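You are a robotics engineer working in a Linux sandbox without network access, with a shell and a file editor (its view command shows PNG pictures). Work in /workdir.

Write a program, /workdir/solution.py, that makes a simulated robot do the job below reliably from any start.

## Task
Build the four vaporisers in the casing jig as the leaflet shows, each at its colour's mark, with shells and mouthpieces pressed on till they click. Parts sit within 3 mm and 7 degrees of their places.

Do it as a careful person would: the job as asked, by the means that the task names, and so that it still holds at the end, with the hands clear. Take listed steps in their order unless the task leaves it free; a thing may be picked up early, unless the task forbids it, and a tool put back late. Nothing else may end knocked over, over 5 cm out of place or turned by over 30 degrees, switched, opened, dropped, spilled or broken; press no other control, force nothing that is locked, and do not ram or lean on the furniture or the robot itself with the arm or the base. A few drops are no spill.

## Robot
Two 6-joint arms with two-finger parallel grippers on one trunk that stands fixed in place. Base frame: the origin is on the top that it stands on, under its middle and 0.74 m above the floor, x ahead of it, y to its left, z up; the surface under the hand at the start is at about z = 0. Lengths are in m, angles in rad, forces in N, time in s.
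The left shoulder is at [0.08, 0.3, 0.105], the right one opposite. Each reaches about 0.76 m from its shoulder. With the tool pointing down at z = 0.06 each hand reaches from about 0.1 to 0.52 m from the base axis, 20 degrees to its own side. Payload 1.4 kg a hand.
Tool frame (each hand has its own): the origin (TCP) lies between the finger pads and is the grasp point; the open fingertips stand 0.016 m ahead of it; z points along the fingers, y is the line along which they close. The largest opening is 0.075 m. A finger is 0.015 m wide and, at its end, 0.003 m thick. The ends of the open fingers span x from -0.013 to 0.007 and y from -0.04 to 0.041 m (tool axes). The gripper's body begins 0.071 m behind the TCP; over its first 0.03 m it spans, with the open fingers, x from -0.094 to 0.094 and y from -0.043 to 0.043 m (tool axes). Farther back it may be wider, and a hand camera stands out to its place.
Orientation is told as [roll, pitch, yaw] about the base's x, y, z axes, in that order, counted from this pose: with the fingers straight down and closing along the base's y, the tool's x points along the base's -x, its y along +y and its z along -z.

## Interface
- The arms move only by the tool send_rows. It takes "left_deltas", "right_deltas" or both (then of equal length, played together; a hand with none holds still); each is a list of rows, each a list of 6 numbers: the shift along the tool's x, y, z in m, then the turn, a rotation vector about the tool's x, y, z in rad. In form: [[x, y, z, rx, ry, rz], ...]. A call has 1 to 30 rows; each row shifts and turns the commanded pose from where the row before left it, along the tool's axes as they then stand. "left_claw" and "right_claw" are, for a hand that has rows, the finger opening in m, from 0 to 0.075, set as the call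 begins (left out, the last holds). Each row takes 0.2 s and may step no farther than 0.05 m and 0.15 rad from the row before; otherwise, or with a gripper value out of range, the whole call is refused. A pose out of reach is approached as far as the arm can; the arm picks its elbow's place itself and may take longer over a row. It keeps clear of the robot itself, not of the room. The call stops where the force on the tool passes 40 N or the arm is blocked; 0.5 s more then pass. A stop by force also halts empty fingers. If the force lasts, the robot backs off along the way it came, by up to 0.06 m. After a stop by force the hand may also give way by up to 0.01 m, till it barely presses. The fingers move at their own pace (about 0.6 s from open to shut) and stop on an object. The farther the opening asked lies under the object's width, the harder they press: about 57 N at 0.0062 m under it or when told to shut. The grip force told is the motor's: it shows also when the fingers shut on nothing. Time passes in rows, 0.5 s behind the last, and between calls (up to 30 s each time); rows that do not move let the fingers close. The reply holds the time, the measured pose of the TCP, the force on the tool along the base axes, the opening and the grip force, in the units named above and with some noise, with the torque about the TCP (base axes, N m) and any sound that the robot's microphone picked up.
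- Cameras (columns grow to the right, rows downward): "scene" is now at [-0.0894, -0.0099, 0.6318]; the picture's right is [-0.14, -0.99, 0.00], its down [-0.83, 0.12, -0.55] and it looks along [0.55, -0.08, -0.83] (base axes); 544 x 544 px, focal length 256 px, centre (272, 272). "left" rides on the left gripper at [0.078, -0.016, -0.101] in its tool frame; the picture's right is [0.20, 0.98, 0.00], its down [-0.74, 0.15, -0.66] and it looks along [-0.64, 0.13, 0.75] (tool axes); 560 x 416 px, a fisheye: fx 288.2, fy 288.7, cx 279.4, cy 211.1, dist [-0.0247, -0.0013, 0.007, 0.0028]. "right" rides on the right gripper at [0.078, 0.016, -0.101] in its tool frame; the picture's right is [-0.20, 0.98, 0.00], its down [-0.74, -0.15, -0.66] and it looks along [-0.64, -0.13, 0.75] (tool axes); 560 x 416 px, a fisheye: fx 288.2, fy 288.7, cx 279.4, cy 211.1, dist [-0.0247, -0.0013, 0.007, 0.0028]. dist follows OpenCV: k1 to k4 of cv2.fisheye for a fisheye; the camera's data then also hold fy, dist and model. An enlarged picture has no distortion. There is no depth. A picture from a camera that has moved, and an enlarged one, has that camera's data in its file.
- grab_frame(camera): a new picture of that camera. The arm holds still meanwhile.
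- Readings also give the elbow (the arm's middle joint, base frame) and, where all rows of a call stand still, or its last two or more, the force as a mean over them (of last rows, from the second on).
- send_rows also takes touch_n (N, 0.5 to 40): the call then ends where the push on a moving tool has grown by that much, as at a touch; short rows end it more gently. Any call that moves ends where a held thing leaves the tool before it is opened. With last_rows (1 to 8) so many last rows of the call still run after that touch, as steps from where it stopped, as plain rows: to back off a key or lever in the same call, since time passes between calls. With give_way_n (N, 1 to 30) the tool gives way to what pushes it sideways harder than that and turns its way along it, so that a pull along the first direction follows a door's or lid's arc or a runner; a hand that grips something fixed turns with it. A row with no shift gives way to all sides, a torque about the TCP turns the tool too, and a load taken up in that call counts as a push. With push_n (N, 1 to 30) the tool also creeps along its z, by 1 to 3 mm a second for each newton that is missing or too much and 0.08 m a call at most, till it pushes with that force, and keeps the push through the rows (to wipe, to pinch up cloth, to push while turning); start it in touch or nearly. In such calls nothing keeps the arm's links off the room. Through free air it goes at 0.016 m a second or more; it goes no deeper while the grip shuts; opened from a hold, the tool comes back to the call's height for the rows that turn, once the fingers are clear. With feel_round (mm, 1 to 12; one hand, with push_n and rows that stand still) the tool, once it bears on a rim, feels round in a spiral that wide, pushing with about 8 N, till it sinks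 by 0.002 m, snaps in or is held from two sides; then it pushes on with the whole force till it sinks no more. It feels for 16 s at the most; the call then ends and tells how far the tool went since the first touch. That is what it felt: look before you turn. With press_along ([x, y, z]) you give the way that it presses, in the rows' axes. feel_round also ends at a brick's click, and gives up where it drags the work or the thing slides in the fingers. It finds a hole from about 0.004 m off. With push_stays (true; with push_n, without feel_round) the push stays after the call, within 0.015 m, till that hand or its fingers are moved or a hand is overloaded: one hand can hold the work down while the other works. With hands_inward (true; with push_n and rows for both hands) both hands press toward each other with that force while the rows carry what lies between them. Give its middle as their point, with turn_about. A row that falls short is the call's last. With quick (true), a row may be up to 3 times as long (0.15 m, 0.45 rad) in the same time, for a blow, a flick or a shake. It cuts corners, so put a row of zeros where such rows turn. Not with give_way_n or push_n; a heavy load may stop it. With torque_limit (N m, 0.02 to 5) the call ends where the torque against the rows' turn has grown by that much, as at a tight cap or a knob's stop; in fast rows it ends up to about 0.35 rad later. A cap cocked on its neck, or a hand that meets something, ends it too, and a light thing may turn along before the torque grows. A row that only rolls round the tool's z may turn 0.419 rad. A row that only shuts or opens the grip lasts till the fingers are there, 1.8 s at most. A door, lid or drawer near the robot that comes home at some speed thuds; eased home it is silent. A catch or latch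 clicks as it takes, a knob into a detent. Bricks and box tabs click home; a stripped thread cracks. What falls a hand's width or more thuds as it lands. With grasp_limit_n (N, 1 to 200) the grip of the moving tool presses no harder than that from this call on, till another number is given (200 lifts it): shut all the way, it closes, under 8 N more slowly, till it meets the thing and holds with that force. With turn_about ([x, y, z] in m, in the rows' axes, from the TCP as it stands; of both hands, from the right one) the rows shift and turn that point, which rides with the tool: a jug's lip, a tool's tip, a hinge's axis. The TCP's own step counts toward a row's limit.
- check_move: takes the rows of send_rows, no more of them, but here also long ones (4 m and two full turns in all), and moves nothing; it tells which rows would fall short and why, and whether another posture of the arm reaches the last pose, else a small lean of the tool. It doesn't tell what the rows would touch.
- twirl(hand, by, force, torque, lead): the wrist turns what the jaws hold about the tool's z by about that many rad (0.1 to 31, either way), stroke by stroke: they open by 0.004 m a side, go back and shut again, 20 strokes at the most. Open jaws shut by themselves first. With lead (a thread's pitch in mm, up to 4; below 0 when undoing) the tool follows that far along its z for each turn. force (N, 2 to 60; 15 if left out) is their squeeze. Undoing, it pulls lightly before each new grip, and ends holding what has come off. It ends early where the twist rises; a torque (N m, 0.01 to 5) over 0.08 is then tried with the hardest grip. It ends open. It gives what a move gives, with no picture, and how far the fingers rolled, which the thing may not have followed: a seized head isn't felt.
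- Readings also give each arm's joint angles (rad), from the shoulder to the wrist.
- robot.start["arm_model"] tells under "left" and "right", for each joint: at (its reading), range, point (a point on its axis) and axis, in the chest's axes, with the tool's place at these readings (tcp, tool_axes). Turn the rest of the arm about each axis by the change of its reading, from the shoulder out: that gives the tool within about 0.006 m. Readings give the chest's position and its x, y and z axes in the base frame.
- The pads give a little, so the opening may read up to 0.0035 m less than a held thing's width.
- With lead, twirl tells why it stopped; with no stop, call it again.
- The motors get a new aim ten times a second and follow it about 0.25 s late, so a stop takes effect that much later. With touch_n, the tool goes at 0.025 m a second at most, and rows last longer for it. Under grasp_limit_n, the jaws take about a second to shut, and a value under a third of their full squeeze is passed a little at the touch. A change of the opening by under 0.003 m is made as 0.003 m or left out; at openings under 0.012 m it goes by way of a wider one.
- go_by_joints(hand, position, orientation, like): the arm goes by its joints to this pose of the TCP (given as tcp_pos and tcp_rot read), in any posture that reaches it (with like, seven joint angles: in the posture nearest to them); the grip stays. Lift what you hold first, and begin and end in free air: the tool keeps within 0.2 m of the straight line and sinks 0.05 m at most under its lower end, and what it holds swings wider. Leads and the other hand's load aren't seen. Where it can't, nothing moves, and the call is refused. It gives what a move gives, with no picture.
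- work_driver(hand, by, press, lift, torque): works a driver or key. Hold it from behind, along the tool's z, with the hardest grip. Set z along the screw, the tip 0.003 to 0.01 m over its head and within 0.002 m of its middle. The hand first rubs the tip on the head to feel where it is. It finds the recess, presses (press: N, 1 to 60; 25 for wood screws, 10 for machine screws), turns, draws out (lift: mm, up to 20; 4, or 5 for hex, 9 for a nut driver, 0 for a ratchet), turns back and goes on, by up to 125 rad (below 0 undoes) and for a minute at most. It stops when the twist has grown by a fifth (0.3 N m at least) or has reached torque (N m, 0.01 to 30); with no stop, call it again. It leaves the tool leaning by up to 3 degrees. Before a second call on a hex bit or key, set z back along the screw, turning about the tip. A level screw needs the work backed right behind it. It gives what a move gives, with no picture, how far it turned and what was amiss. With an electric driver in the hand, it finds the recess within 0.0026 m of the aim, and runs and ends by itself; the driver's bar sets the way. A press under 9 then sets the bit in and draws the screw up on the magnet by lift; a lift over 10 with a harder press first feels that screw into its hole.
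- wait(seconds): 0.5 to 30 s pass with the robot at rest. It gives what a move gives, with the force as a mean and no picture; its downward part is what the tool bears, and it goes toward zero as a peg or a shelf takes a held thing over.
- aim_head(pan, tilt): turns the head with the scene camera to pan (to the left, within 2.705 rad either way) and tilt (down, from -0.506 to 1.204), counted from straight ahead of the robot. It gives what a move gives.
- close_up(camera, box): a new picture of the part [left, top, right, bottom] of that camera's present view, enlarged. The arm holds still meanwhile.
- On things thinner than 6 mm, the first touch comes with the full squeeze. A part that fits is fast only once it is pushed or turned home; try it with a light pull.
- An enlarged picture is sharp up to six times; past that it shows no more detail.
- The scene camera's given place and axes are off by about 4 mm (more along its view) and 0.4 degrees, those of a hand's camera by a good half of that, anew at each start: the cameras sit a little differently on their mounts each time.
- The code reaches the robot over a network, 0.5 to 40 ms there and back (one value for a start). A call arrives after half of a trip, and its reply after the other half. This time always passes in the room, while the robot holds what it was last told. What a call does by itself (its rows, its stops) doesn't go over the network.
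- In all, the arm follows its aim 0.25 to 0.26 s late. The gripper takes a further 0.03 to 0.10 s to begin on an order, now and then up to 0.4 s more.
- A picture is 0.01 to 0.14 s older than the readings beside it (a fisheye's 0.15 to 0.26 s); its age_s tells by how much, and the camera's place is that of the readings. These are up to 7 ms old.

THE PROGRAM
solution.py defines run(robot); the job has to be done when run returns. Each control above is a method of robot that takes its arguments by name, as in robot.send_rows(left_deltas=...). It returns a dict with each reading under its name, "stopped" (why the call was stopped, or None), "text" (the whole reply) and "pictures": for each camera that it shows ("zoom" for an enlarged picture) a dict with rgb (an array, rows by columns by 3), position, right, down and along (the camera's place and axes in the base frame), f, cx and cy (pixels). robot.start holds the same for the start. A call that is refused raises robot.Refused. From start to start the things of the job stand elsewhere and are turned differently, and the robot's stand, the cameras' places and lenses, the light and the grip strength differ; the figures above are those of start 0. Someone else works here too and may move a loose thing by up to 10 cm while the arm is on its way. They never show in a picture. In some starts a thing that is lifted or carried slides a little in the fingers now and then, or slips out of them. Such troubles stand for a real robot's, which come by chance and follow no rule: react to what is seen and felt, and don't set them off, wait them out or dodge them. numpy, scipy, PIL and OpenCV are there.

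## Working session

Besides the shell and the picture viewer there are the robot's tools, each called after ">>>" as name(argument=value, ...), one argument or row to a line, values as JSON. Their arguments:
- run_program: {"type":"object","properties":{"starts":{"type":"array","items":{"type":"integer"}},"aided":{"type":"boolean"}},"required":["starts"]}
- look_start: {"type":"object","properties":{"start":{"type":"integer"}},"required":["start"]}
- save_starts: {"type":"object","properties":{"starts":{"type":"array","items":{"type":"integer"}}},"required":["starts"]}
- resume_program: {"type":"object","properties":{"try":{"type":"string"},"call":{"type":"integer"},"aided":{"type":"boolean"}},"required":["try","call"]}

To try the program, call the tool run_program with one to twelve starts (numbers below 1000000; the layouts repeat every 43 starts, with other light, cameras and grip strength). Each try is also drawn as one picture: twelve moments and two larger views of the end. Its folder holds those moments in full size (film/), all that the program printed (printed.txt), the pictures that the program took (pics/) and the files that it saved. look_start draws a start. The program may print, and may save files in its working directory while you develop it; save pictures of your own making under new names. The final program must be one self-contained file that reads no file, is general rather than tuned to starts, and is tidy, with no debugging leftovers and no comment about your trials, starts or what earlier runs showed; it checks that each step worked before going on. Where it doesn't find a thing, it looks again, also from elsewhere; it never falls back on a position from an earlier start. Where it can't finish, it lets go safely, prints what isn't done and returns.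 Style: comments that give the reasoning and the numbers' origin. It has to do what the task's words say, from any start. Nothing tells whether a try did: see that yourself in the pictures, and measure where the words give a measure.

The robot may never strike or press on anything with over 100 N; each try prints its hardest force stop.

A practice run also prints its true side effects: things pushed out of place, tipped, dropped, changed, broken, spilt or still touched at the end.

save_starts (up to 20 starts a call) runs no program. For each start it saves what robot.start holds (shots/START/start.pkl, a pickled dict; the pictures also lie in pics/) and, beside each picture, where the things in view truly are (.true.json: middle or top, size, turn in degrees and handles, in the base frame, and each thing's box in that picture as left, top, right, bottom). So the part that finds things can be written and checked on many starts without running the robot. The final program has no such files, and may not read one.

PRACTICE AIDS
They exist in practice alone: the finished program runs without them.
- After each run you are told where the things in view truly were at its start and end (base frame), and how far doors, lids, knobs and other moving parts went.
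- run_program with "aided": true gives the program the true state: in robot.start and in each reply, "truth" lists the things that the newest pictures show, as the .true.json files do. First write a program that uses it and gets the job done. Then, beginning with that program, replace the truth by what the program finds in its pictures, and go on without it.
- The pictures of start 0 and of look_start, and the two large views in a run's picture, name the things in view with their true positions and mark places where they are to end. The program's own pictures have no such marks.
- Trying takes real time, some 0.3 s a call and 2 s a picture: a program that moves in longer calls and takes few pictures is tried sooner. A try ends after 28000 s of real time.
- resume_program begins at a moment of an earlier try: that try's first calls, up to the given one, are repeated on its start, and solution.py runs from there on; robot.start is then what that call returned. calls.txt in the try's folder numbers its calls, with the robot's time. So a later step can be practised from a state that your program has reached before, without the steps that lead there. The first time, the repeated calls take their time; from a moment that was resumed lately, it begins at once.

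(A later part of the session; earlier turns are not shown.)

```bash
cd /workdir; cat src/g_plan.py
```

```text
from f_arm import *  # DEV
from scipy.sparse.csgraph import dijkstra  # DEV
from scipy.spatial.distance import cdist  # DEV


# ---------------------------------------------------------------------------
# Planning: the robot as balls, routes between postures, and the choice of grips.
# ---------------------------------------------------------------------------
def finger_balls():
    """Balls (x, y, z, radius) that fill one finger; y counts from the opening."""
    sections, balls = np.array(FINGER[::-1], float).T, []
    for z, count in ((14.5, 4), (11, 5), (6, 5), (0, 5), (-8, 5), (-18, 5), (-30, 5), (-43, 5), (-58, 6)):
        x0, x1, y0, y1 = (np.interp(z, sections[0], column) for column in sections[1:])
        r = (y1 - y0) / 2
        balls += [(x, y0 + r, z, r) for x in np.linspace(x0 + r, x1 - r, count)]
    # The corners that meet the bench first when the hand leans.
    return np.array(balls + [(-8.4, 1.4, 15, 1), (6, 1.4, 15, 1), (6, 2, 8, 1.5), (-89, 12, -57, 7)]) * MM


FINGER_BALLS = finger_balls()
# The gripper's body and motor, and the camera on its strut (y as for the right hand).
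BODY_BALLS = np.array([(x, y, -88, 22) for x in (-77, -45, -13) for y in (-28, 0, 28)]
                      + [(-44, 0, -120, 40), (20, 4, -118, 20), (52, 10, -112, 18), (81, 16, -107, 20)]) * MM
# Link, and a ball in its frame: the upper arm first, then elbow, forearm and wrist.
LINK_BALLS = [(1, (0, 0, z), 46) for z in (70, 135, 200)] + [(2, (0, 0, 0), 56), (2, (-55, 0, 20), 50)] \
    + [(2, (-60, 0, z), 46) for z in (90, 165)] + [(3, (0, 0, 0), 50), (3, (-40, 0, 70), 45), (4, (0, 0, 10), 45)]
# The head's pole leans back from its foot between the arms.
POLE_BALLS = np.array([(5 - 0.28 * z, 0, z, 40) for z in range(30, 620, 45)] + [(-100, 0, 650, 90)]) * MM
FAR = 40 * MM  # more room than this counts as free


def hand_balls(opening, side):
    """The hand's balls in the tool's frame, for one opening or a stack of them."""
    finger = FINGER_BALLS + np.asarray(opening)[..., None, None] / 2 * [0, 1, 0, 0]
    body = np.broadcast_to(BODY_BALLS * [1, -side, 1, 1], finger.shape[:-2] + BODY_BALLS.shape)
    return np.concatenate([finger, finger * [1, -1, 1, 1], body], -2)


def placed(T, balls):
    """Balls moved by stacks of poses."""
    P = balls[..., :3] @ np.swapaxes(T[..., :3, :3], -1, -2) + T[..., None, :3, 3]
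    return np.concatenate([P, np.broadcast_to(balls[..., 3:], P.shape[:-1] + (1,))], -1)


def arm_balls(arm, Q, hand):
    frames = link_frames(arm.foot, Q)
    links = [placed(frames[link], np.array([[*at, r]]) * MM) for link, at, r in LINK_BALLS]
    return np.concatenate(links + [placed(frames[-1], hand)], -2)


def foot_balls(arm):
    return placed(arm.foot, np.array([(0, 0, -75, 50), (0, 0, -40, 50), (15, 0, 0, 55)]) * MM)


def room_among(things, balls):
    """How far each ball is from the nearest thing, up to FAR."""
    flat = balls.reshape(-1, 4)
    P, r = np.ascontiguousarray(flat[:, :3]), flat[:, 3]
    room = np.full(len(P), FAR)
    if len(P) and things:
        reach = cdist([t.middle for t in things], P) - r
        for thing, distance in zip(things, reach):
            near = np.flatnonzero(distance < thing.shape.radius + FAR)
            if len(near):
                distance = thing.shape.distance(apply(inv(thing.T), P[near])) - r[near]
                room[near] = np.minimum(room[near], distance)
    return room.reshape(balls.shape[:-1])


class Space:
    """What one arm has to keep clear of while the other is parked."""

    def __init__(self, arm, other, things, floor=0.0):
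        self.arm, self.things, self.floor = arm, list(things), floor
        parked = arm_balls(other, PARKED, BODY_BALLS)
        self.robot = np.vstack([POLE_BALLS, foot_balls(other), parked])

    def rooms(self, Q, opening, load=None):
        """For each posture, the room to things and the room over the bench.

        `load` is the held shape with its pose in the tool's frame.
        """
        hand = hand_balls(opening, self.arm.side)
        if load is not None:
            points = apply(load[1], load[0].points[::len(load[0].points) // 70])
            hand = np.vstack([hand, np.c_[points, np.full(len(points), MM)]])
        balls = arm_balls(self.arm, Q, hand)
        room = room_among(self.things, balls).min(-1)
        flat, n = balls.reshape(-1, 4), len(LINK_BALLS)
        apart = (cdist(flat[:, :3], self.robot[:, :3]) - self.robot[:, 3]).min(1) - flat[:, 3]
        room = np.minimum(room, apart.reshape(balls.shape[:-1]).min(-1))
        own = np.concatenate([np.broadcast_to(foot_balls(self.arm), Q.shape[:-1] + (3, 4)), balls[..., :3, :]], -2)
        tip = balls[..., n - 3:, None, :]
        apart = np.linalg.norm(tip[..., :3] - own[..., None, :, :3], axis=-1) - tip[..., 3] - own[..., None, :, 3]
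        return np.minimum(room, apart.min((-1, -2))), (balls[..., n - 7:, 2] - balls[..., n - 7:, 3]).min(-1) - self.floor

    def room(self, Q, opening, load=None):
        return np.minimum(*self.rooms(Q, opening, load))

    REACH = np.array([0.4, 0.45, 0.35, 0.26, 0.24, 0.13])  # about how far a radian moves the hand

    def route(self, start, goal, opening, load, rng):
        """Postures, one per row, from start to goal; the rows are short where room is scarce."""
        ends = np.array([start, goal])
        end_room = np.maximum(self.room(ends, opening, load), MM)
        raised = joints_for(self.arm.foot, np.array([shift(z=z) @ T for T in link_frames(self.arm.foot, ends)[-1]
                                                     for z in (0.02, 0.045, 0.08, 0.13)]))
        edges = {}

        def edge(a, b):
            key = a.tobytes() + b.tobytes()
            if key not in edges:
                Q = np.linspace(a, b, 2 + int(norm((b - a) * self.REACH) / (12 * MM)))
                edges[key] = Q, self.room(Q, opening, load)
            return edges[key]

        # Corners are cut and the arm trails by some mm, so 25 mm is asked for, less near the ends.
        for care, count in ((1, 30), (1, 70), (0.6, 70), (0.3, 120)):
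            share = rng.choice([0, 1, *rng.random(3)], (4 * count, 1))
            picks = start + share * (goal - start) + [0, -0.2, -0.15, 0, 0, 0] \
                + rng.normal(size=(4 * count, 6)) * 0.3 * rng.random((4 * count, 1)) ** 0.5 * count / 50
            picks = np.vstack([raised, picks, PARKED])
            picks = picks[np.isfinite(self.arm.strain(picks))]
            nodes = np.vstack([ends, picks[self.room(picks, opening, load) > 0.7 * care * end_room.min()][:count]])
            length = cdist(nodes * self.REACH, nodes * self.REACH) + 0.04
            for _ in range(3 * count):
                total, before = dijkstra(length, indices=1, return_predecessors=True)
                if np.isinf(total[0]):
                    break
                stops = [0]
                while stops[-1] != 1:
                    stops.append(before[stops[-1]])
                for i, j in zip(stops, stops[1:]):
                    Q, room = edge(nodes[i], nodes[j])
                    away = cdist(Q * self.REACH, ends * self.REACH)
                    need = care * np.minimum((0.7 * end_room + 0.25 * away).min(1), 25 * MM)
                    if ((room < need) & (away.min(1) > 8 * MM)).any():
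                        length[i, j] = length[j, i] = np.inf
                        break
                else:
                    legs = [edge(nodes[i], nodes[j]) for i, j in zip(stops, stops[1:])]
                    return self.timed(np.vstack([leg[0] for leg in legs]), np.concatenate([leg[1] for leg in legs]))
        raise Trouble(f"no free way for the {self.arm.hand} arm")

    def timed(self, Q, room):
        """A densely sampled way as rows, each within the interface's limits."""
        T = link_frames(self.arm.foot, Q)[-1]
        turn = Rotation.from_matrix(np.swapaxes(T[:-1, :3, :3], 1, 2) @ T[1:, :3, :3]).magnitude()
        rows = np.max([np.linalg.norm(np.diff(T[:, :3, 3], axis=0), axis=1) / 0.046, turn / 0.14,
                       np.linalg.norm(np.diff(Q, axis=0) * self.REACH, axis=1)
                       / np.clip(1.6 * room[1:], 14 * MM, 64 * MM)], axis=0)
        clock = np.r_[0, np.cumsum(rows + 1e-9)]
        ticks = np.linspace(0, clock[-1], int(np.ceil(clock[-1])) + 1)[1:]
        return np.array([np.interp(ticks, clock, q) for q in Q.T]).T

    def vantages(self, point, distances, rng, count=2500):
        """Free postures from which the hand's camera sees the point beyond the fingers."""
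        arm = self.arm
        sight = -unit(rng.normal(size=(count, 3)) * [1, 1, 0] * 0.5 + UP)
        right = unit(np.cross(sight, rng.normal(size=(count, 3))))
        C = np.zeros((count, 4, 4)) + np.eye(4)
        # The fingers fill the picture's lower half, so the point is kept 18 degrees above its middle.
        C[:, :3, :3] = np.stack([right, np.cross(sight, right), sight], -1) @ rx(-18 * DEG)
        C[:, :3, 3] = point - sight * rng.uniform(*distances, (count, 1))
        Q = joints_for(arm.foot, C @ inv(arm.mount))
        keep = np.flatnonzero(arm.strain(Q) < 0.3)[:200]
        Q, eye = Q[keep], C[keep, :3, 3]
        ray = point + np.linspace(0.2, 0.9, 12)[:, None, None] * (eye - point)
        foot = foot_balls(arm)
        clear = room_among(self.things, np.concatenate([ray, np.zeros(ray.shape[:2] + (1,))], -1)).min(0) > 10 * MM
        clear &= (np.linalg.norm(ray[:, :, None] - foot[:, :3], axis=-1) > foot[:, 3]).all((0, 2))
        return Q[clear & (self.room(Q, arm.opening) > 22 * MM)]


TIP = FINGER[0][0] * MM  # the fingertips, ahead of the TCP
BACK = 32 * MM  # from this far back the hand looks at a part, and so far it withdraws
LIFT = 25 * MM
HOVER = 14 * MM  # over what a part goes onto, the hand first looks from this height
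SPARES = ((7 * MM, 0.0), (4 * MM, 0.25), (2.2 * MM, 0.9))  # room between finger and part, and its cost


class Grips:
    """Ways to hold a part: poses G of the tool in the part's frame, the widths between the jaws,
    the heights in the part that they close on, and what each costs."""

    def __init__(self, G, width, height, cost):
        self.G, self.width, self.height, self.cost = G, width, height, cost
        self.lean = np.arccos(np.clip(-G[:, 2, 2], -1, 1))
        self.family = np.unique(G[:, :3, :3].round(3).reshape(-1, 9) + 0.0, axis=0, return_inverse=True)[1].ravel()
        self.balls = placed(G, hand_balls(width, 1))

    def plus(self, G, width):
        """These and, last, a grip that a hand has now but that cannot be taken anew."""
        return Grips(np.r_[self.G, [G]], np.r_[self.width, width], np.r_[self.height, 0], np.r_[self.cost, np.inf])


@functools.lru_cache
def grips_of(kind):
    """A hold is (axis that the fingers close along, width, heights of its middle, cost, bites),
    a bite being how far the tips pass that middle. The tool may come from any side about the axis."""
    holds = {CAP: [(1, 24, [7.5], -0.4, [0.5]), (0, 38, [7.5], 0, [0.5]),
                   (1, 19.5, [14.5], 1.4, [1, 0]), (0, 33.7, [14.5], 1.8, [1, 0])],
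             CORE: [(1, 18.4, [57, 63], 0, [8, 4, 1.5]), (0, 31.6, [57, 63], 0.4, [8, 4, 1.5])],
             SHELL: [(1, 24, [60, 48, 36], 0, [7, 3]), (0, 38, [60, 66, 48, 36], 0.4, [7, 3])],
             SEAL: [(1, 9.6, [10.5], 0, [4, 2, 0.5]), (0, 16, [10.5], 0.4, [4, 2, 0.5])],
             MOUTHPIECE: [(1, 10.4, [26], 0, [4, 2]), (0, 23, [24.5], 1.2, [4, 2]),
                          (0, 38, [9], 0.3, [6, 4, 2]), (1, 24, [9], 0.5, [2, 0.5])]}
    found, shape = [], next(iter(kind.shapes.values()))
    for axis, width, heights, cost, bites in holds[kind]:
        for height, bite, angle, flip in itertools.product(heights, bites, np.arange(-180, 180, 6) * DEG, (1, -1)):
            y = flip * np.eye(3)[axis]
            z = -rot(y * angle) @ UP
            G = pose(np.array([np.cross(y, z), y, z]).T, height * MM * UP + (bite * MM - TIP) * z)
            # Fingers that go 1 mm too deep must still not meet a wider piece of the part.
            balls = placed(G @ shift(z=MM), hand_balls((width + 0.8) * MM, 1))
            if (shape.distance(balls[:, :3]) > balls[:, 3]).all():
                shallow = 0.8 * (max(bites) - bite) / max(max(bites) - min(bites), 1)
                found.append((G, width * MM, height * MM, cost + shallow + 0.02 * abs(height - heights[0])))
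    return Grips(*(np.array(column) for column in zip(*found)))


class Move:
    """One carry: which arm takes the part with which grip, and in which pose it lets it go.

    `rest` is the pose that the part then settles in on the bench, None if it is built in.
    """

    def __init__(self, cost=np.inf, planner=None, arm=None, grip=0, target=None, release=0.0, rest=None):
        self.cost, self.arm, self.target, self.rest = cost, arm, target, rest
        self.begun = False  # the part stands on its seat already, and is not to be lifted
        if planner:
            self.part, grips = planner.part, planner.grips
            self.G, self.width, self.height = grips.G[grip], grips.width[grip], grips.height[grip]
            self.opening, self.release = self.width + 2 * planner.picks[arm][1][grip], self.width + 2 * release


def cheapest(moves):
    return min(moves, key=lambda move: move.cost, default=Move())


class Planner:
    """Chooses grips and, where one grip will not do, places to set the part down between them.

    Costs come as one number for each grip, inf where that grip cannot be had.
    """

    REGRIP = 1.5  # the cost of setting a part down and taking it again

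    def __init__(self, arms, things, part, zone, width=0.0):
        """`width` is that of the grip, where a hand already holds the part."""
        self.arms, self.part, self.zone, self.grips = arms, part, zone, grips_of(part.kind)
        self.holder = next((arm for arm in arms if arm.held is part), None)
        if self.holder:
            self.grips = self.grips.plus(inv(self.holder.in_hand), width)
        self.things = [t for t in things if t is not part]
        self.jig = next(t for t in things if t.shape is JIG)
        self.spaces = {arm: Space(arm, other, self.things) for arm, other in zip(arms, arms[::-1])}

    def above_bench(self, T):
        balls = self.grips.balls
        return (balls[..., :3] @ T[2, :3] + T[2, 3] - balls[..., 3]).min(-1) > 1.2 * MM

    def rate(self, arm, T, wanted=True, rise=LIFT):
        """The cost of each wanted grip on the part at T, and the spare opening that it has there."""
        cost, spare = np.full(len(self.grips.G), np.inf), np.zeros(len(self.grips.G))
        index = np.flatnonzero(wanted & self.above_bench(T))
        tool = T @ self.grips.G[index]
        stops = [tool, tool @ shift(z=-BACK / 3), tool @ shift(z=-BACK), shift(z=rise / 2) @ tool, shift(z=rise) @ tool]
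        Q = joints_for(arm.foot, np.array(stops))
        strain = arm.strain(Q).max(0)
        again = np.isfinite(strain)
        for extra, price in SPARES:
            index, Q, strain = index[again], Q[:, again], strain[again]
            if len(index) == 0:
                break
            room, floor = (r.min(0) for r in self.spaces[arm].rooms(Q, self.grips.width[index] + 2 * extra))
            now = price + strain + 2 * ramp(-room, -7 * MM, -MM) ** 2 + 0.5 * ramp(-floor, -3 * MM, -MM)
            better = (room > 1.2 * MM) & (floor > MM) & (now < cost[index])
            cost[index[better]], spare[index[better]] = now[better], extra
            again = (room < 7 * MM) & (room > -8 * MM)
        return cost, spare

    def picks(self):
        """For each arm, the cost of each grip on the part as it is, and the spare opening for it."""
        picks, G = {}, self.grips.G
        for arm in self.arms:
            if self.holder:
                picks[arm] = np.where(np.isinf(self.grips.cost) & (arm is self.holder), 0, np.inf), np.zeros(len(G))
                continue
            cost, spare = self.rate(arm, self.part.T)
            for failed in (grip for hand, grip in self.part.failed if hand is arm):
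                cost += 1.5 * ramp((G[:, :3, :3] * failed[:3, :3]).sum((1, 2)), 2.6, 3)  # like it within 37 degrees
            picks[arm] = cost + self.grips.cost, spare
        return picks

    def can_pick(self):
        return any(np.isfinite(cost).any() for cost, _ in self.picks.values())

    def builds(self, seats):
        """(arm, seat, costs, spares) for each arm and each way round that the part may sit."""
        kind, builds = self.part.kind, []
        for arm, T in itertools.product(self.arms, seats):
            cost, spare = self.rate(arm, shift(z=kind.drop) @ T, self.grips.lean < kind.lean, kind.rise + HOVER)
            # The wrist is soft: a push goes straight down only if the wrist stands over the part.
            wrist = levers(link_frames(arm.foot, joints_for(arm.foot, T @ self.grips.G)), T[:3, 3])[:, 3:, 2]
            builds.append((arm, T, cost + np.nan_to_num(wrist ** 2).sum(1) / kind.lever ** 2, spare))
        return builds

    def spots(self):
        """Free places on the bench, the roomiest first, with what each costs."""
        xy = np.stack(np.meshgrid(np.arange(0.1, 0.48, 0.015), np.arange(-0.5, 0.5, 0.015)), -1).reshape(-1, 2)
        xy = xy[[self.zone((x, y, 0), 40 * MM) for x, y in xy]]
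        room = room_among(self.things, np.c_[xy, np.full(len(xy), 5 * MM), np.full(len(xy), 28 * MM)])
        chosen = []
        for i in np.argsort(-room, kind="stable")[:(room > 0).sum()]:
            if np.linalg.norm(xy[chosen] - xy[i], axis=1).min(initial=1) > 0.05:
                chosen.append(i)
        # Short carries are the safer ones.
        way = sum(np.linalg.norm(xy[chosen] - t.middle[:2], axis=1) for t in (self.part, self.jig))
        return xy[chosen], 0.6 * (1 - room[chosen] / FAR) + 0.7 * (way - norm((self.part.middle - self.jig.middle)[:2]))

    def places(self):
        """Poses to let the part go in, the poses that it then comes to rest in, and their costs."""
        kind, shape, found = self.part.kind, self.part.shape, []
        xy, prices = self.spots()
        for R, tilt, price in kind.ways_down:
            held, down = resting(shape, rx(tilt) @ R, np.zeros(2)), resting(shape, R, np.zeros(2))
            down[:2, 3] += (apply(held, shape.corners) - apply(down, shape.corners))[np.argmin(shape.corners @ held[2, :3]), :2] * [0, 1]
            for (x, y), extra in zip(xy, prices):
                for yaw in np.arange(0, 360, 30) * DEG:
                    T = pose(rz(yaw), (x, y, 0))
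                    found.append((T @ held, T @ down, price + extra))
        return [np.array(column) for column in zip(*found)]

    def table(self, arm, places):
        """The cost of each grip at each of many places, with no look at the things around.

        Grips that differ only by some millimetres along the part are reckoned as one.
        """
        table = np.full((len(places), len(self.grips.G)), np.inf, np.float32)
        tilts = np.round(places[:, 2, :3], 3)
        for tilt in np.unique(tilts, axis=0):
            rows = np.flatnonzero((tilts == tilt).all(1))
            usable = np.flatnonzero(self.above_bench(places[rows[0]]))
            _, first, same = np.unique(self.grips.family[usable], return_index=True, return_inverse=True)
            tool = places[rows, None] @ self.grips.G[usable[first]]
            strain = arm.strain(joints_for(arm.foot, np.array([tool, tool @ shift(z=-BACK)]))).max(0)
            table[np.ix_(rows, usable)] = strain[:, same]
        return table

    def by_way_of(self, builds=None, away_from=()):
        """The best move to a free place, with what it costs to go on from there to the `builds`."""
        held, down, price = self.places
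        price = price + self.REGRIP + sum(6 * ramp(-np.linalg.norm((down[:, :3, 3] - P)[:, :2], axis=1), -0.17, -0.1)
                                          for P in away_from)
        puts = {arm: self.table(arm, held) for arm in self.arms}
        onward, after = {}, 0.0
        if builds:
            takes = {arm: self.table(arm, down) + self.grips.cost for arm in self.arms}
            onward = {arm: np.min([cost for a, _, cost, _ in builds if a is arm], axis=0) for arm in self.arms}
            for further in (True, True, False):  # it may have to be set down twice more
                after = np.min([(takes[arm] + onward[arm]).min(1) for arm in self.arms], axis=0)
                if further:
                    onward = {arm: np.minimum(onward[arm], (puts[arm] + (price + after + 1)[:, None]).min(0))
                              for arm in self.arms}
        hoped = np.min([(puts[arm] + self.picks[arm][0]).min(1) for arm in self.arms], axis=0) + price + after
        best = Move()
        for tried in range(80):
            k = hoped.argmin()
            if hoped[k] >= best.cost - 0.2 or (tried > 10 and np.isfinite(best.cost)):
                break
            rest = np.inf if builds else 0
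            for arm, cost in onward.items():
                hope = takes[arm][k] + cost
                wanted = np.isfinite(hope) & (hope <= np.sort(hope)[50])
                rest = min(rest, (self.rate(arm, down[k], wanted)[0] + self.grips.cost + cost).min())
            for arm in self.arms if np.isfinite(rest) else ():
                cost = self.picks[arm][0]
                hope = puts[arm][k] + cost
                put, release = self.rate(arm, held[k], np.isfinite(hope) & (hope <= np.sort(hope)[50]))
                total = cost + put + price[k] + rest
                i = total.argmin()
                best = cheapest([best, Move(total[i], self, arm, i, held[k], release[i], down[k])])
            # What was wrong with this place is likely to be wrong with its neighbours, too.
            hoped += 0.15 * (np.linalg.norm(held[:, :3, 3] - held[k, :3, 3], axis=1) < 0.04)
            hoped[k] = np.inf
        return best

    def straight_in(self, builds):
        """The best move that builds the part in with one grip."""
        moves = []
        for arm, T, cost, release in builds:
            total = self.picks[arm][0] + cost
            i = total.argmin()
            moves.append(Move(total[i], self, arm, i, T, release[i]))
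        return cheapest(moves)

    def to_seat(self, seats):
        """The first move of the best way to build the part in; its cost is inf if there is none."""
        if not self.can_pick():
            return Move()
        builds = self.builds(seats)
        move = self.straight_in(builds)
        if move.cost > self.REGRIP + 1 and any(np.isfinite(cost).any() for _, _, cost, _ in builds):
            return cheapest([move, self.by_way_of(builds)])
        return move

    def aside(self, seats, away_from=()):
        """The best move to a free place; if it can be, one from which the part can be built in later."""
        if not self.can_pick():
            return Move()
        move = self.by_way_of(self.builds(seats), away_from)
        return move if np.isfinite(move.cost) else self.by_way_of(None, away_from)
```

```bash
cd /workdir; cat src/h_bench.py src/j_job.py
```

```text
from g_plan import *  # DEV


# ---------------------------------------------------------------------------
# The bench: what stands where, as the cameras last saw it.
# ---------------------------------------------------------------------------
NARROW = 14 * MM  # fingers this close hide little from their camera
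HIGH = 95 * MM  # over a core that was not seen, even one that stands on the jig


class Nest:
    """A place in the jig, and the parts built in it so far."""

    def __init__(self, jig, k, colour):
        self.T, self.colour, self.parts = jig.T @ shift((k - 1.5) * PITCH * MM, 0, PLATE * MM), colour, []
        self.doubtful, self.troubles = False, 0

    @property
    def kind(self):
        """What goes in next; None when it is complete."""
        return STEPS[len(self.parts)] if len(self.parts) < len(STEPS) else None

    def takes(self, part):
        return part.kind is self.kind and part.paint in (self.colour, WHITE)

    def seats(self, kind):
        """The ways round that a part may sit, over the cap as that lies."""
        T = self.under(self.parts[0].T if self.parts else self.T, self.T) @ shift(z=kind.level)
        return [T, T @ HALF_TURN][:1 + kind.symmetric]

    def under(self, T, like):
        """The upright pose on the plate under pose T, the same way round as pose `like`."""
        M = inv(self.T) @ T
        yaw = wrap(np.arctan2(M[1, 0], M[0, 0]), np.pi) + np.pi * (like[:3, 0] @ self.T[:3, 0] < 0)
        return self.T @ pose(rz(yaw), (*M[:2, 3], 0))

    def begun(self, part):
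        """The seat of a part that is already on its way there, and needs only a push."""
        for seat in self.seats(part.kind) if part.kind.clicks else ():
            height = np.clip(part.T[2, 3] - seat[2, 3], 0, part.kind.lips[0] - 2 * MM)
            if within(shift(z=height) @ seat, part.T, (0, 0, 0), 4 * MM, 7):
                return seat
        return None


class Bench:
    def __init__(self, robot):
        self.robot, self.rng = robot, np.random.default_rng(0)
        self.arms = [Arm(robot, hand) for hand in ("left", "right")]
        self.parts, self.nests = new_parts(), []
        self.jig, self.furniture = None, []
        self.base = [Thing("pole", POLE_FOOT, shift(5 * MM))] + [
            Thing("plate", ARM_PLATE, shift(*arm.read_foot[:2, 3])) for arm in self.arms]
        self.out = None  # the arm that is not parked
        self.misread = []  # what the scene camera took for a part, and a hand's camera did not

    def things(self, without=None):
        """All that stands on the bench."""
        held = [arm.held for arm in self.arms]
        return [t for t in self.base + self.furniture + self.parts
                if t.T is not None and t is not without and t not in held]

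    def near(self, point, without=None):
        return [t for t in self.things(without) if t.shape.radius < 0.2 and norm(t.middle - point) < t.shape.radius + 0.12]

    def loose(self):
        """The parts that are not built in, and whose places are known."""
        built = [part for nest in self.nests for part in nest.parts]
        return [part for part in self.parts if part.T is not None and part not in built]

    def missing(self):
        return [part for part in self.parts if part.T is None]

    def space(self, arm, floor=0.0):
        return Space(arm, self.arms[arm is self.arms[0]], self.things(), floor)

    # -- Getting about ----------------------------------------------------------

    def travel(self, arm, Q, opening=None, floor=0.0):
        """Takes an arm to a posture through free air, after parking the other."""
        if self.out not in (None, arm):
            self.park()
        self.out = arm
        load = (arm.load, arm.in_hand) if arm.held else None
        width = arm.read("gripper_width") if opening is None else max(opening, arm.opening)
        space = self.space(arm, floor)
        try:
            path = space.route(arm.posture, Q, width, load, self.rng)
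        except Trouble:
            if space.room(arm.posture, width, load) < 5 * MM:  # hemmed in: straight up is the way out
                arm.line(shift(z=40 * MM) @ arm.tool @ shift(z=-15 * MM), step=8 * MM, rest=1)
            raise
        if load:  # DEV
            dev.say("   carry", len(path), "rows, top %.0f" % (link_frames(arm.foot, path)[-1][:, 2, 3].max() / MM))  # DEV
        arm.follow(path, opening)

    def go(self, arm, T, opening=None):
        Q = joints_for(arm.foot, T)
        if np.isnan(Q).any():
            raise Trouble(f"the {arm.hand} arm is too short")
        self.travel(arm, Q, opening)

    def park(self):
        if self.out:
            self.travel(self.out, PARKED)
            self.out = None

    def unfold(self):
        """From the start, both hands go straight up and back; nothing has been seen yet."""
        for arm in self.arms:
            arm.learn_mount()
            Q = np.linspace(arm.posture, PARKED, 40)
            arm.follow(self.space(arm).timed(Q, np.full(len(Q), FAR)), 40 * MM)

    # -- The scene camera -------------------------------------------------------

    def overview(self, pan=0.0, tilt=1.05):
        """One sharp picture of the bench, put together from enlarged tiles; None without a jig in it."""
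        self.robot.aim_head(pan=pan, tilt=tilt)
        frame = self.robot.grab_frame(camera="scene")["pictures"]["scene"]
        gains = white_balance(frame["rgb"][200:350, 200:350])
        coarse = View(frame, gains)
        jig = self.jig.T if self.jig else find_jig(coarse)
        if jig is None:
            return None
        corners = [(x, jig[1, 3] + y, 0) for x in (-0.05, 0.62) for y in (-0.5, 0.42)]
        uv = np.clip(coarse.pixels(np.array(corners)), 0, coarse.size - 1)
        low, high = uv.min(0) - (0, 12), uv.max(0)
        f = 1000  # gives about 1.3 px per mm at the bench
        zoom, tile = f / frame["f"], coarse.size[0] * frame["f"] / f
        centre = (np.array([frame["cx"], frame["cy"]]) - low) * zoom
        size = tuple(int(n) for n in (high - low) * zoom)
        image, tiles = np.zeros((size[1], size[0], 3), np.uint8), [frame]
        counts = np.ceil((high - low) / (0.98 * tile)).astype(int)
        for u, v in itertools.product(*(np.linspace(a, max(a, b - tile), n) for a, b, n in zip(low, high, counts))):
            u, v = np.clip((u, v), 0, coarse.size - tile)
            box = [float(x) for x in (u, v, u + tile, v + tile)]
            tiles.append(self.robot.close_up(camera="scene", box=box)["pictures"]["zoom"])
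        for picture in tiles:
            k = f / picture["f"]
            M = np.c_[k * np.eye(2), centre - 0.5 - k * (np.array([picture["cx"], picture["cy"]]) - 0.5)]
            cv2.warpAffine(picture["rgb"], M, size, image, cv2.INTER_LINEAR, cv2.BORDER_TRANSPARENT)
        view = View(dict(frame, rgb=image, f=f, cx=centre[0], cy=centre[1]), gains)
        # The jig lies level on the bench, which tells how the camera truly sits.
        prior = spread([6, 6, 12], 0.4, view.C[:3, :3]) + spread(0, [0, 0, 3])
        fit = locate(view, JIG, jig, prior, [part for part in self.parts if part.T is not None], 8 * MM)
        dev.say("jig support", fit.support)  # DEV
        if fit.support < 0.4:
            return None
        if self.jig is None:
            P, ray = fit.world[:3, 3], fit.world[:3, 3] - view.C[:3, 3]
            self.jig = Thing("jig", JIG, pose(rz(np.arctan2(fit.world[1, 0], fit.world[0, 0])), P - ray * P[2] / ray[2]))
            self.nests = [Nest(self.jig, k, colour) for k, colour in enumerate(COLOURS)]
        view.C = self.jig.T @ inv(fit.T)
        return view

    def furnish(self, view):
        """Rack, leaflet and the next station's lid are sought where the station's plan has them,
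        counted from the jig; the walls belong to the bench that the jig is screwed to."""
        self.furniture = [self.jig]
        for name, shape, place, play in (("rack", RACK, (0, 0.114), 15), ("leaflet", LEAFLET, (0, 0.218), 15),
                                         ("lid", LID, (-0.42, 0.045), 8)):
            fit = locate(view, shape, self.jig.T @ shift(*place), spread([play, play, 0.5], [0.1, 0.1, 3]), slack=2 * play * MM)
            dev.say(name, fit.support, dev.six(gap(self.jig.T @ shift(*place), fit.world)))  # DEV
            self.furniture.append(Thing(name, shape, fit.world))
        for size, place in (((100, 1400), (0.572, 0)), ((2000, 100), (0, 0.462)), ((420, 420), (-0.7, 0.18))):
            height = 900 if 100 in size else 150
            self.furniture.append(Thing("wall", Shape([block(MIXED, 0, height, *size)], spacing=1), self.jig.T @ shift(*place)))

    def zone(self, P, margin=0.0):
        """Whether a part of this job can be at P: between lid and wall, and not behind the leaflet."""
        x, y, _ = apply(inv(self.jig.T), P)
        return (-0.37 + margin < x < 0.52 - margin and y + margin < (0.225 if abs(x) < 0.21 + margin else 0.4)
                and P[0] > -0.08 + margin)

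    def robot_screens(self):
        """The robot as it hides the bench from a camera."""
        screens = [self.base[0]]
        for arm in self.arms:
            screens.append(Thing("foot", ARM_FOOT, shift(*arm.read_foot[:2, 3])))
            screens.append(Thing("upper arm", UPPER_ARM, link_frames(arm.foot, arm.posture)[1]))
        return screens

    def gone(self, view, screens, part):
        """Whether a view shows that a part is not where it was thought."""
        others = self.near(part.middle, part) + screens
        corners = apply(part.T, part.shape.corners)
        if in_sight(view, view.C, corners[corners[:, 2] > part.middle[2]], others).mean() < 0.7:
            return False
        fit = locate(view, part.shape, part.T, spread(2.5, 2), others, 6 * MM, most=120, fine=False)
        if fit.support < 0.6:  # DEV
            dev.say("   doubt", part.name, "%.2f" % fit.support, fit.count, dev.six(gap(part.T, fit.world)))  # DEV
        return fit.support < 0.45 or not within(part.T, fit.world, part.shape.centre, 7 * MM, 12)

    def search(self, view, screens, distance, parts, askew=False):
        """Seeks missing parts in a view. Returns the places of the paint that is still unexplained."""
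        search = Search(view, self.furniture[:3] + self.base[1:], screens, self.zone, distance, askew)
        for part in search.run(parts, [part for part in self.parts if part.T is not None]):
            part.clicked = False
            dev.say("found", part.name, (part.middle * 1e3).round(), "tilt", round(np.arccos(part.T[2, 2]) / DEG), "askew" * askew)  # DEV
        gain = search.gains()
        return [P for paint in {part.paint for part in parts if part.T is None} for _, _, P in search.patches(gain, paint)]

    def survey(self):
        """Checks the whole bench with the scene camera. Returns the view and what hides things in it."""
        self.park()
        views = (self.overview(*aim) for aim in ((0, 1.05), (-0.3, 0.95), (0.3, 0.95)))
        view = next((view for view in views if view is not None), None)
        if view is None:
            raise Trouble("the jig is not to be seen")
        self.furnish(view)
        screens = self.robot_screens()
        for part in [part for part in self.loose() if self.gone(view, screens, part)]:
            part.lose()
        for nest in self.nests:
            nest.doubtful |= any(self.gone(view, screens, part) for part in nest.parts[-2:] if part.kind is not SEAL
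                                 and (part.kind is not CORE or part is nest.parts[-1]))
        return view, screens

    # -- The hand cameras -------------------------------------------------------

    def calibrate(self, arm):
        """Shows the arm the jig from the postures that teach it most."""
        space = self.space(arm, HIGH)
        choices = np.vstack([space.vantages(self.jig.T[:3, 3], (0.22, far), self.rng)[:40] for far in (0.29, 0.4)])
        good, mounted = 0, 0

        def worth(Q):
            read = arm.as_read(Q)
            slopes = arm.slopes(lambda errors: inv(arm.camera(errors, read)) @ self.jig.T)
            far = norm(arm.camera(None, read)[:3, 3] - self.jig.T[:3, 3]) / 0.25
            return (np.linalg.slogdet(slopes @ arm.doubt @ slopes.T + arm.REST * far ** 2)[1] - 12 * np.log(far)
                    - 2 * norm((Q - arm.posture) * Space.REACH))

        for _ in range(min(10, len(choices))):
            best = np.argmax([worth(Q) for Q in choices])
            self.travel(arm, choices[best], NARROW if mounted else 40 * MM, HIGH)
            choices = np.delete(choices, best, 0)
            if mounted < 2:
                mounted += arm.learn_mount()
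            view = arm.look(apply(self.jig.T, JIG.corners) if good else None, 20 * MM)
            before = arm.camera()  # DEV
            fit = arm.find(view, JIG, self.jig.T, np.zeros((6, 6)), self.things(self.jig), trust=0.55)
            dev.fit(view, fit, "calibrate")  # DEV
            dev.say("   surprise %.1f" % fit.surprise, dev.six(gap(before, arm.camera())), "left", dev.six(gap(self.jig.T, fit.world)))  # DEV
            good += fit.support > 0.55 and fit.surprise < 5
            if good == 5:
                break
        dev.say(arm.hand, dev.six(arm.errors[:6]), arm.errors[6:16] / DEG, dev.six(arm.errors[16:]))  # DEV
        if good < 3:
            raise Trouble(f"the {arm.hand} hand's camera does not find the jig")
        arm.calibrated = True

    def go_and_see(self, point, distances, points, weights, things, floor=0.0):
        """Takes a hand's camera to where it sees most of the weighted points past the things.
        Returns that arm, or None if neither has a view of the point."""
        options = []
        for arm in self.arms:
            for Q in self.space(arm, floor).vantages(point, distances, self.rng)[:16]:
                tool = link_frames(arm.foot, Q)[-1]
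                seen = in_sight(arm.lens, tool @ arm.mount, points, things + [Thing("fingers", fingers_shape(NARROW), tool)])
                options.append((weights[seen].sum() * (1 if arm is self.out else 0.9), arm, Q))
        if not options:
            return None
        _, arm, Q = max(options, key=lambda option: option[0])
        self.travel(arm, Q, NARROW, floor)
        return arm

    def scout(self, view, screens, patches, looks):
        """Seeks the missing parts with the hands' cameras: where the scene camera's view has
        unexplained paint, where they were last seen, and where that view could not see."""
        cells = np.array([(x, y, 25 * MM) for x in np.arange(-0.06, 0.62, 0.02) for y in np.arange(-0.7, 0.7, 0.02)
                          if self.zone((x, y, 0)) and np.hypot(x - 0.06, abs(y) - 0.3) < 0.65])
        cells = cells[room_among(self.things() + screens, np.c_[cells, np.zeros(len(cells))]) > 0]
        cells[room_among(self.furniture[:2], np.c_[cells, np.zeros(len(cells))]) > 20 * MM, 2] = 10 * MM

        def around(P, radius):
            return np.exp(-0.5 * (np.linalg.norm((cells - P)[:, :2], axis=1) / radius) ** 2)

        weights = np.where(in_sight(view, view.C, cells, self.things() + screens), 0.05, 1.0)
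        for part in self.missing():
            if part.last_seen is not None:
                weights *= 1 + 5 * around(part.last_seen, 0.12)
                weights += 3 * around(part.last_seen, 0.04)
        weights += sum(8 * around(P, 0.02) for P in patches)
        for _ in range(looks):
            if not self.missing():
                return
            point = cells[(np.exp(-0.5 * (cdist(cells, cells) / 0.04) ** 2) @ weights).argmax()]
            close = around(point, 0.11) > 0.6
            arm = self.go_and_see(point, (0.21, 0.3), cells[close], weights[close],
                                  self.things() + self.robot_screens()[1::2], HIGH)
            weights *= 1 - 0.6 * around(point, 0.04)
            if arm:
                view, screens = arm.look(cells[close]), self.robot_screens() + arm.screens()
                for part in self.loose():
                    if norm(part.middle - point) < 0.11 and self.gone(view, screens, part):
                        part.lose()
                for askew in (False, True):
                    self.search(view, screens, norm(point - view.C[:3, 3]), self.missing(), askew)
                weights[close & in_sight(view, view.C, cells, self.things() + screens)] *= 0.15
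                dev.scene(view, self.parts, screens)  # DEV
from i_hands import *  # DEV


# ---------------------------------------------------------------------------
# The job: what to do next, and what to do when that goes wrong.
# ---------------------------------------------------------------------------
class Job(Hands):
    TRIES = 12  # so many troubles with one nest, and it is left as it is
    PATIENCE = 40  # the same for the whole job
    ROUNDS = 400  # a job without troubles takes about 70

    def __init__(self, robot):
        super().__init__(robot)
        self.move, self.nest = None, None  # the move under way, and the nest that it is made for
        self.checked = None  # the step at which stock was last taken; None after a trouble
        self.fumbles = 0  # troubles with the part that is now in the hand

    def step(self):
        """The first of the leaflet's steps that is not done, and the nests that still need it."""
        nests = [nest for nest in self.nests if nest.kind and nest.troubles < self.TRIES]
        nests = [nest for nest in nests if nest in dev.choose(self)]  # DEV
        step = min((len(nest.parts) for nest in nests), default=len(STEPS))
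        return step, [nest for nest in nests if len(nest.parts) == step]

    def take_stock(self):
        """Finds out anew where everything is."""
        view, screens = self.survey()
        for nest in self.nests:
            if nest.doubtful or any(nest.takes(part) and part.last_seen is not None
                                    and norm((part.last_seen - nest.T[:3, 3])[:2]) < 0.04 for part in self.missing()):
                self.inspect(nest)
        sought = self.missing()
        patches = self.search(view, screens, 0.75, sought)
        for part in sought:
            if part.T is not None and any(t.shape is part.shape and norm(t.middle - part.middle) < 10 * MM for t in self.misread):
                patches.append(part.middle)
                part.lose()
        dev.scene(view, self.parts, screens)  # DEV
        for arm in self.arms:
            if not arm.calibrated:
                self.calibrate(arm)
        step, nests = self.step()
        needed = any(nest.takes(part) for nest in nests for part in self.missing())
        if self.missing():
            self.scout(view, screens, patches, 10 if needed else 5 * bool(nests))
        self.checked = step
        dev.checkpoint("stock", self)  # DEV

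    def planner(self, part, width=0.0):
        return Planner(self.arms, self.things(), part, self.zone, width)

    def in_the_way(self, nest, part):
        """Whether another loose part is where this one has to come down."""
        seat, kind = nest.seats(part.kind)[0], part.kind
        points = np.vstack([apply(shift(z=z) @ seat, part.shape.points[::5]) for z in np.linspace(0, kind.rise + HOVER, 5)])
        others = [other for other in self.loose() if other is not part]
        return room_among(others, np.c_[points, np.zeros(len(points))]).min() < 2 * MM

    def seats_for(self, part):
        return next(nest for nest in self.nests if part.paint in (nest.colour, WHITE)).seats(part.kind)

    def choose(self, nests):
        """The best move for one of these nests. Where there is none, one that makes room."""
        options, crowded = [], []
        for nest in nests:
            for part in [part for part in self.loose() if nest.takes(part)]:
                planner, seat = self.planner(part), nest.begun(part)
                if seat is not None:
                    move = planner.straight_in(planner.builds([seat]))
                    move.begun = True
                else:
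                    move = Move() if self.in_the_way(nest, part) else planner.to_seat(nest.seats(part.kind))
                if np.isfinite(move.cost):
                    options.append((move.cost + 0.3 * (move.arm is not self.out), move, nest))
                else:
                    crowded.append((nest, part, nest.T[:3, 3] if planner.can_pick() else part.middle))
            if options and not nest.kind.coloured:  # any of the like parts will do for any nest
                break
        if options:
            return min(options, key=lambda option: option[0])[1:]
        for reach in (0.06, 0.11):
            for nest, part, spot in crowded:
                for other in sorted(self.loose(), key=lambda other: norm((other.middle - spot)[:2])):
                    if other is not part and norm((other.middle - spot)[:2]) < reach + other.shape.radius:
                        move = self.planner(other).aside(self.seats_for(other), [part.middle, nest.T[:3, 3]])
                        if np.isfinite(move.cost):
                            return move, nest
        for nest in nests:
            nest.troubles += 3
        raise Trouble(f"no {nests[0].kind.name} that is still needed can be {'gripped' if crowded else 'found'}")

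    def deliver(self):
        """Brings the held part to where it was meant for. If it has slid, that is planned anew;
        after a trouble it is set down, so that stock can be taken."""
        arm, part, nest = self.move.arm, self.move.part, self.nest
        if self.fumbles > 3:
            return self.abandon(arm)
        if self.fumbles or self.shifted(self.move):
            planner, move = self.planner(part, self.move.width), Move()
            if nest.takes(part) and not self.fumbles and not self.in_the_way(nest, part):
                move = planner.to_seat(nest.seats(part.kind))
            if np.isinf(move.cost):
                move = planner.aside(self.seats_for(part), [nest.T[:3, 3]])
            # Failing all else, it goes back to where it was taken from.
            self.move = move if np.isfinite(move.cost) else Move(0, planner, arm, -1, part.T, 3 * MM, part.T)
            dev.move(self.move, "REPLAN")  # DEV
        if self.move.rest is None:
            self.build_in(self.move, nest)
        else:
            self.set_down(self.move)

    def advance(self):
        """Does the next thing that there is to do; False when nothing is left."""
        if self.out and self.out.held:
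            self.deliver()
            return True
        self.move, self.nest, self.fumbles = None, None, 0
        step, nests = self.step()
        if step != self.checked:
            self.take_stock()
        elif nests:
            self.move, self.nest = self.choose(nests)
            dev.move(self.move, "MOVE")  # DEV
            self.take(self.move)
        else:
            return False
        return True

    def work(self):
        troubles = 0
        for _ in range(self.ROUNDS):
            try:
                if troubles > self.PATIENCE or not self.advance():
                    return
            except (Trouble, self.robot.Refused, ValueError, cv2.error) as trouble:
                dev.trouble(trouble, self)  # DEV
                print(f"Looking again: {trouble}.")
                troubles, self.checked = troubles + 1, None
                if self.move:
                    self.fumbles += 1
                    self.nest.troubles += 1
                    if self.move.part.T is not None:
                        self.move.part.failed.append((self.move.arm, self.move.G))

    def close(self):
        """Leaves the hands empty and clear, and tells what is not done."""
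        for _ in range(3):
            try:
                if self.out and self.out.held:
                    self.abandon(self.out)
                self.park()
            except (Trouble, self.robot.Refused) as trouble:
                print(f"While parking: {trouble}.")
        undone = [f"{COLOURS[nest.colour]} from its {nest.kind.name} on" for nest in self.nests if nest.kind]
        if not self.nests:
            print("Not done: the jig was not found.")
        else:
            print(f"Not done: {'; '.join(undone)}." if undone else "All four vaporisers are built.")


def run(robot):
    job = Job(robot)
    job.unfold()
    job.work()
    job.close()
```

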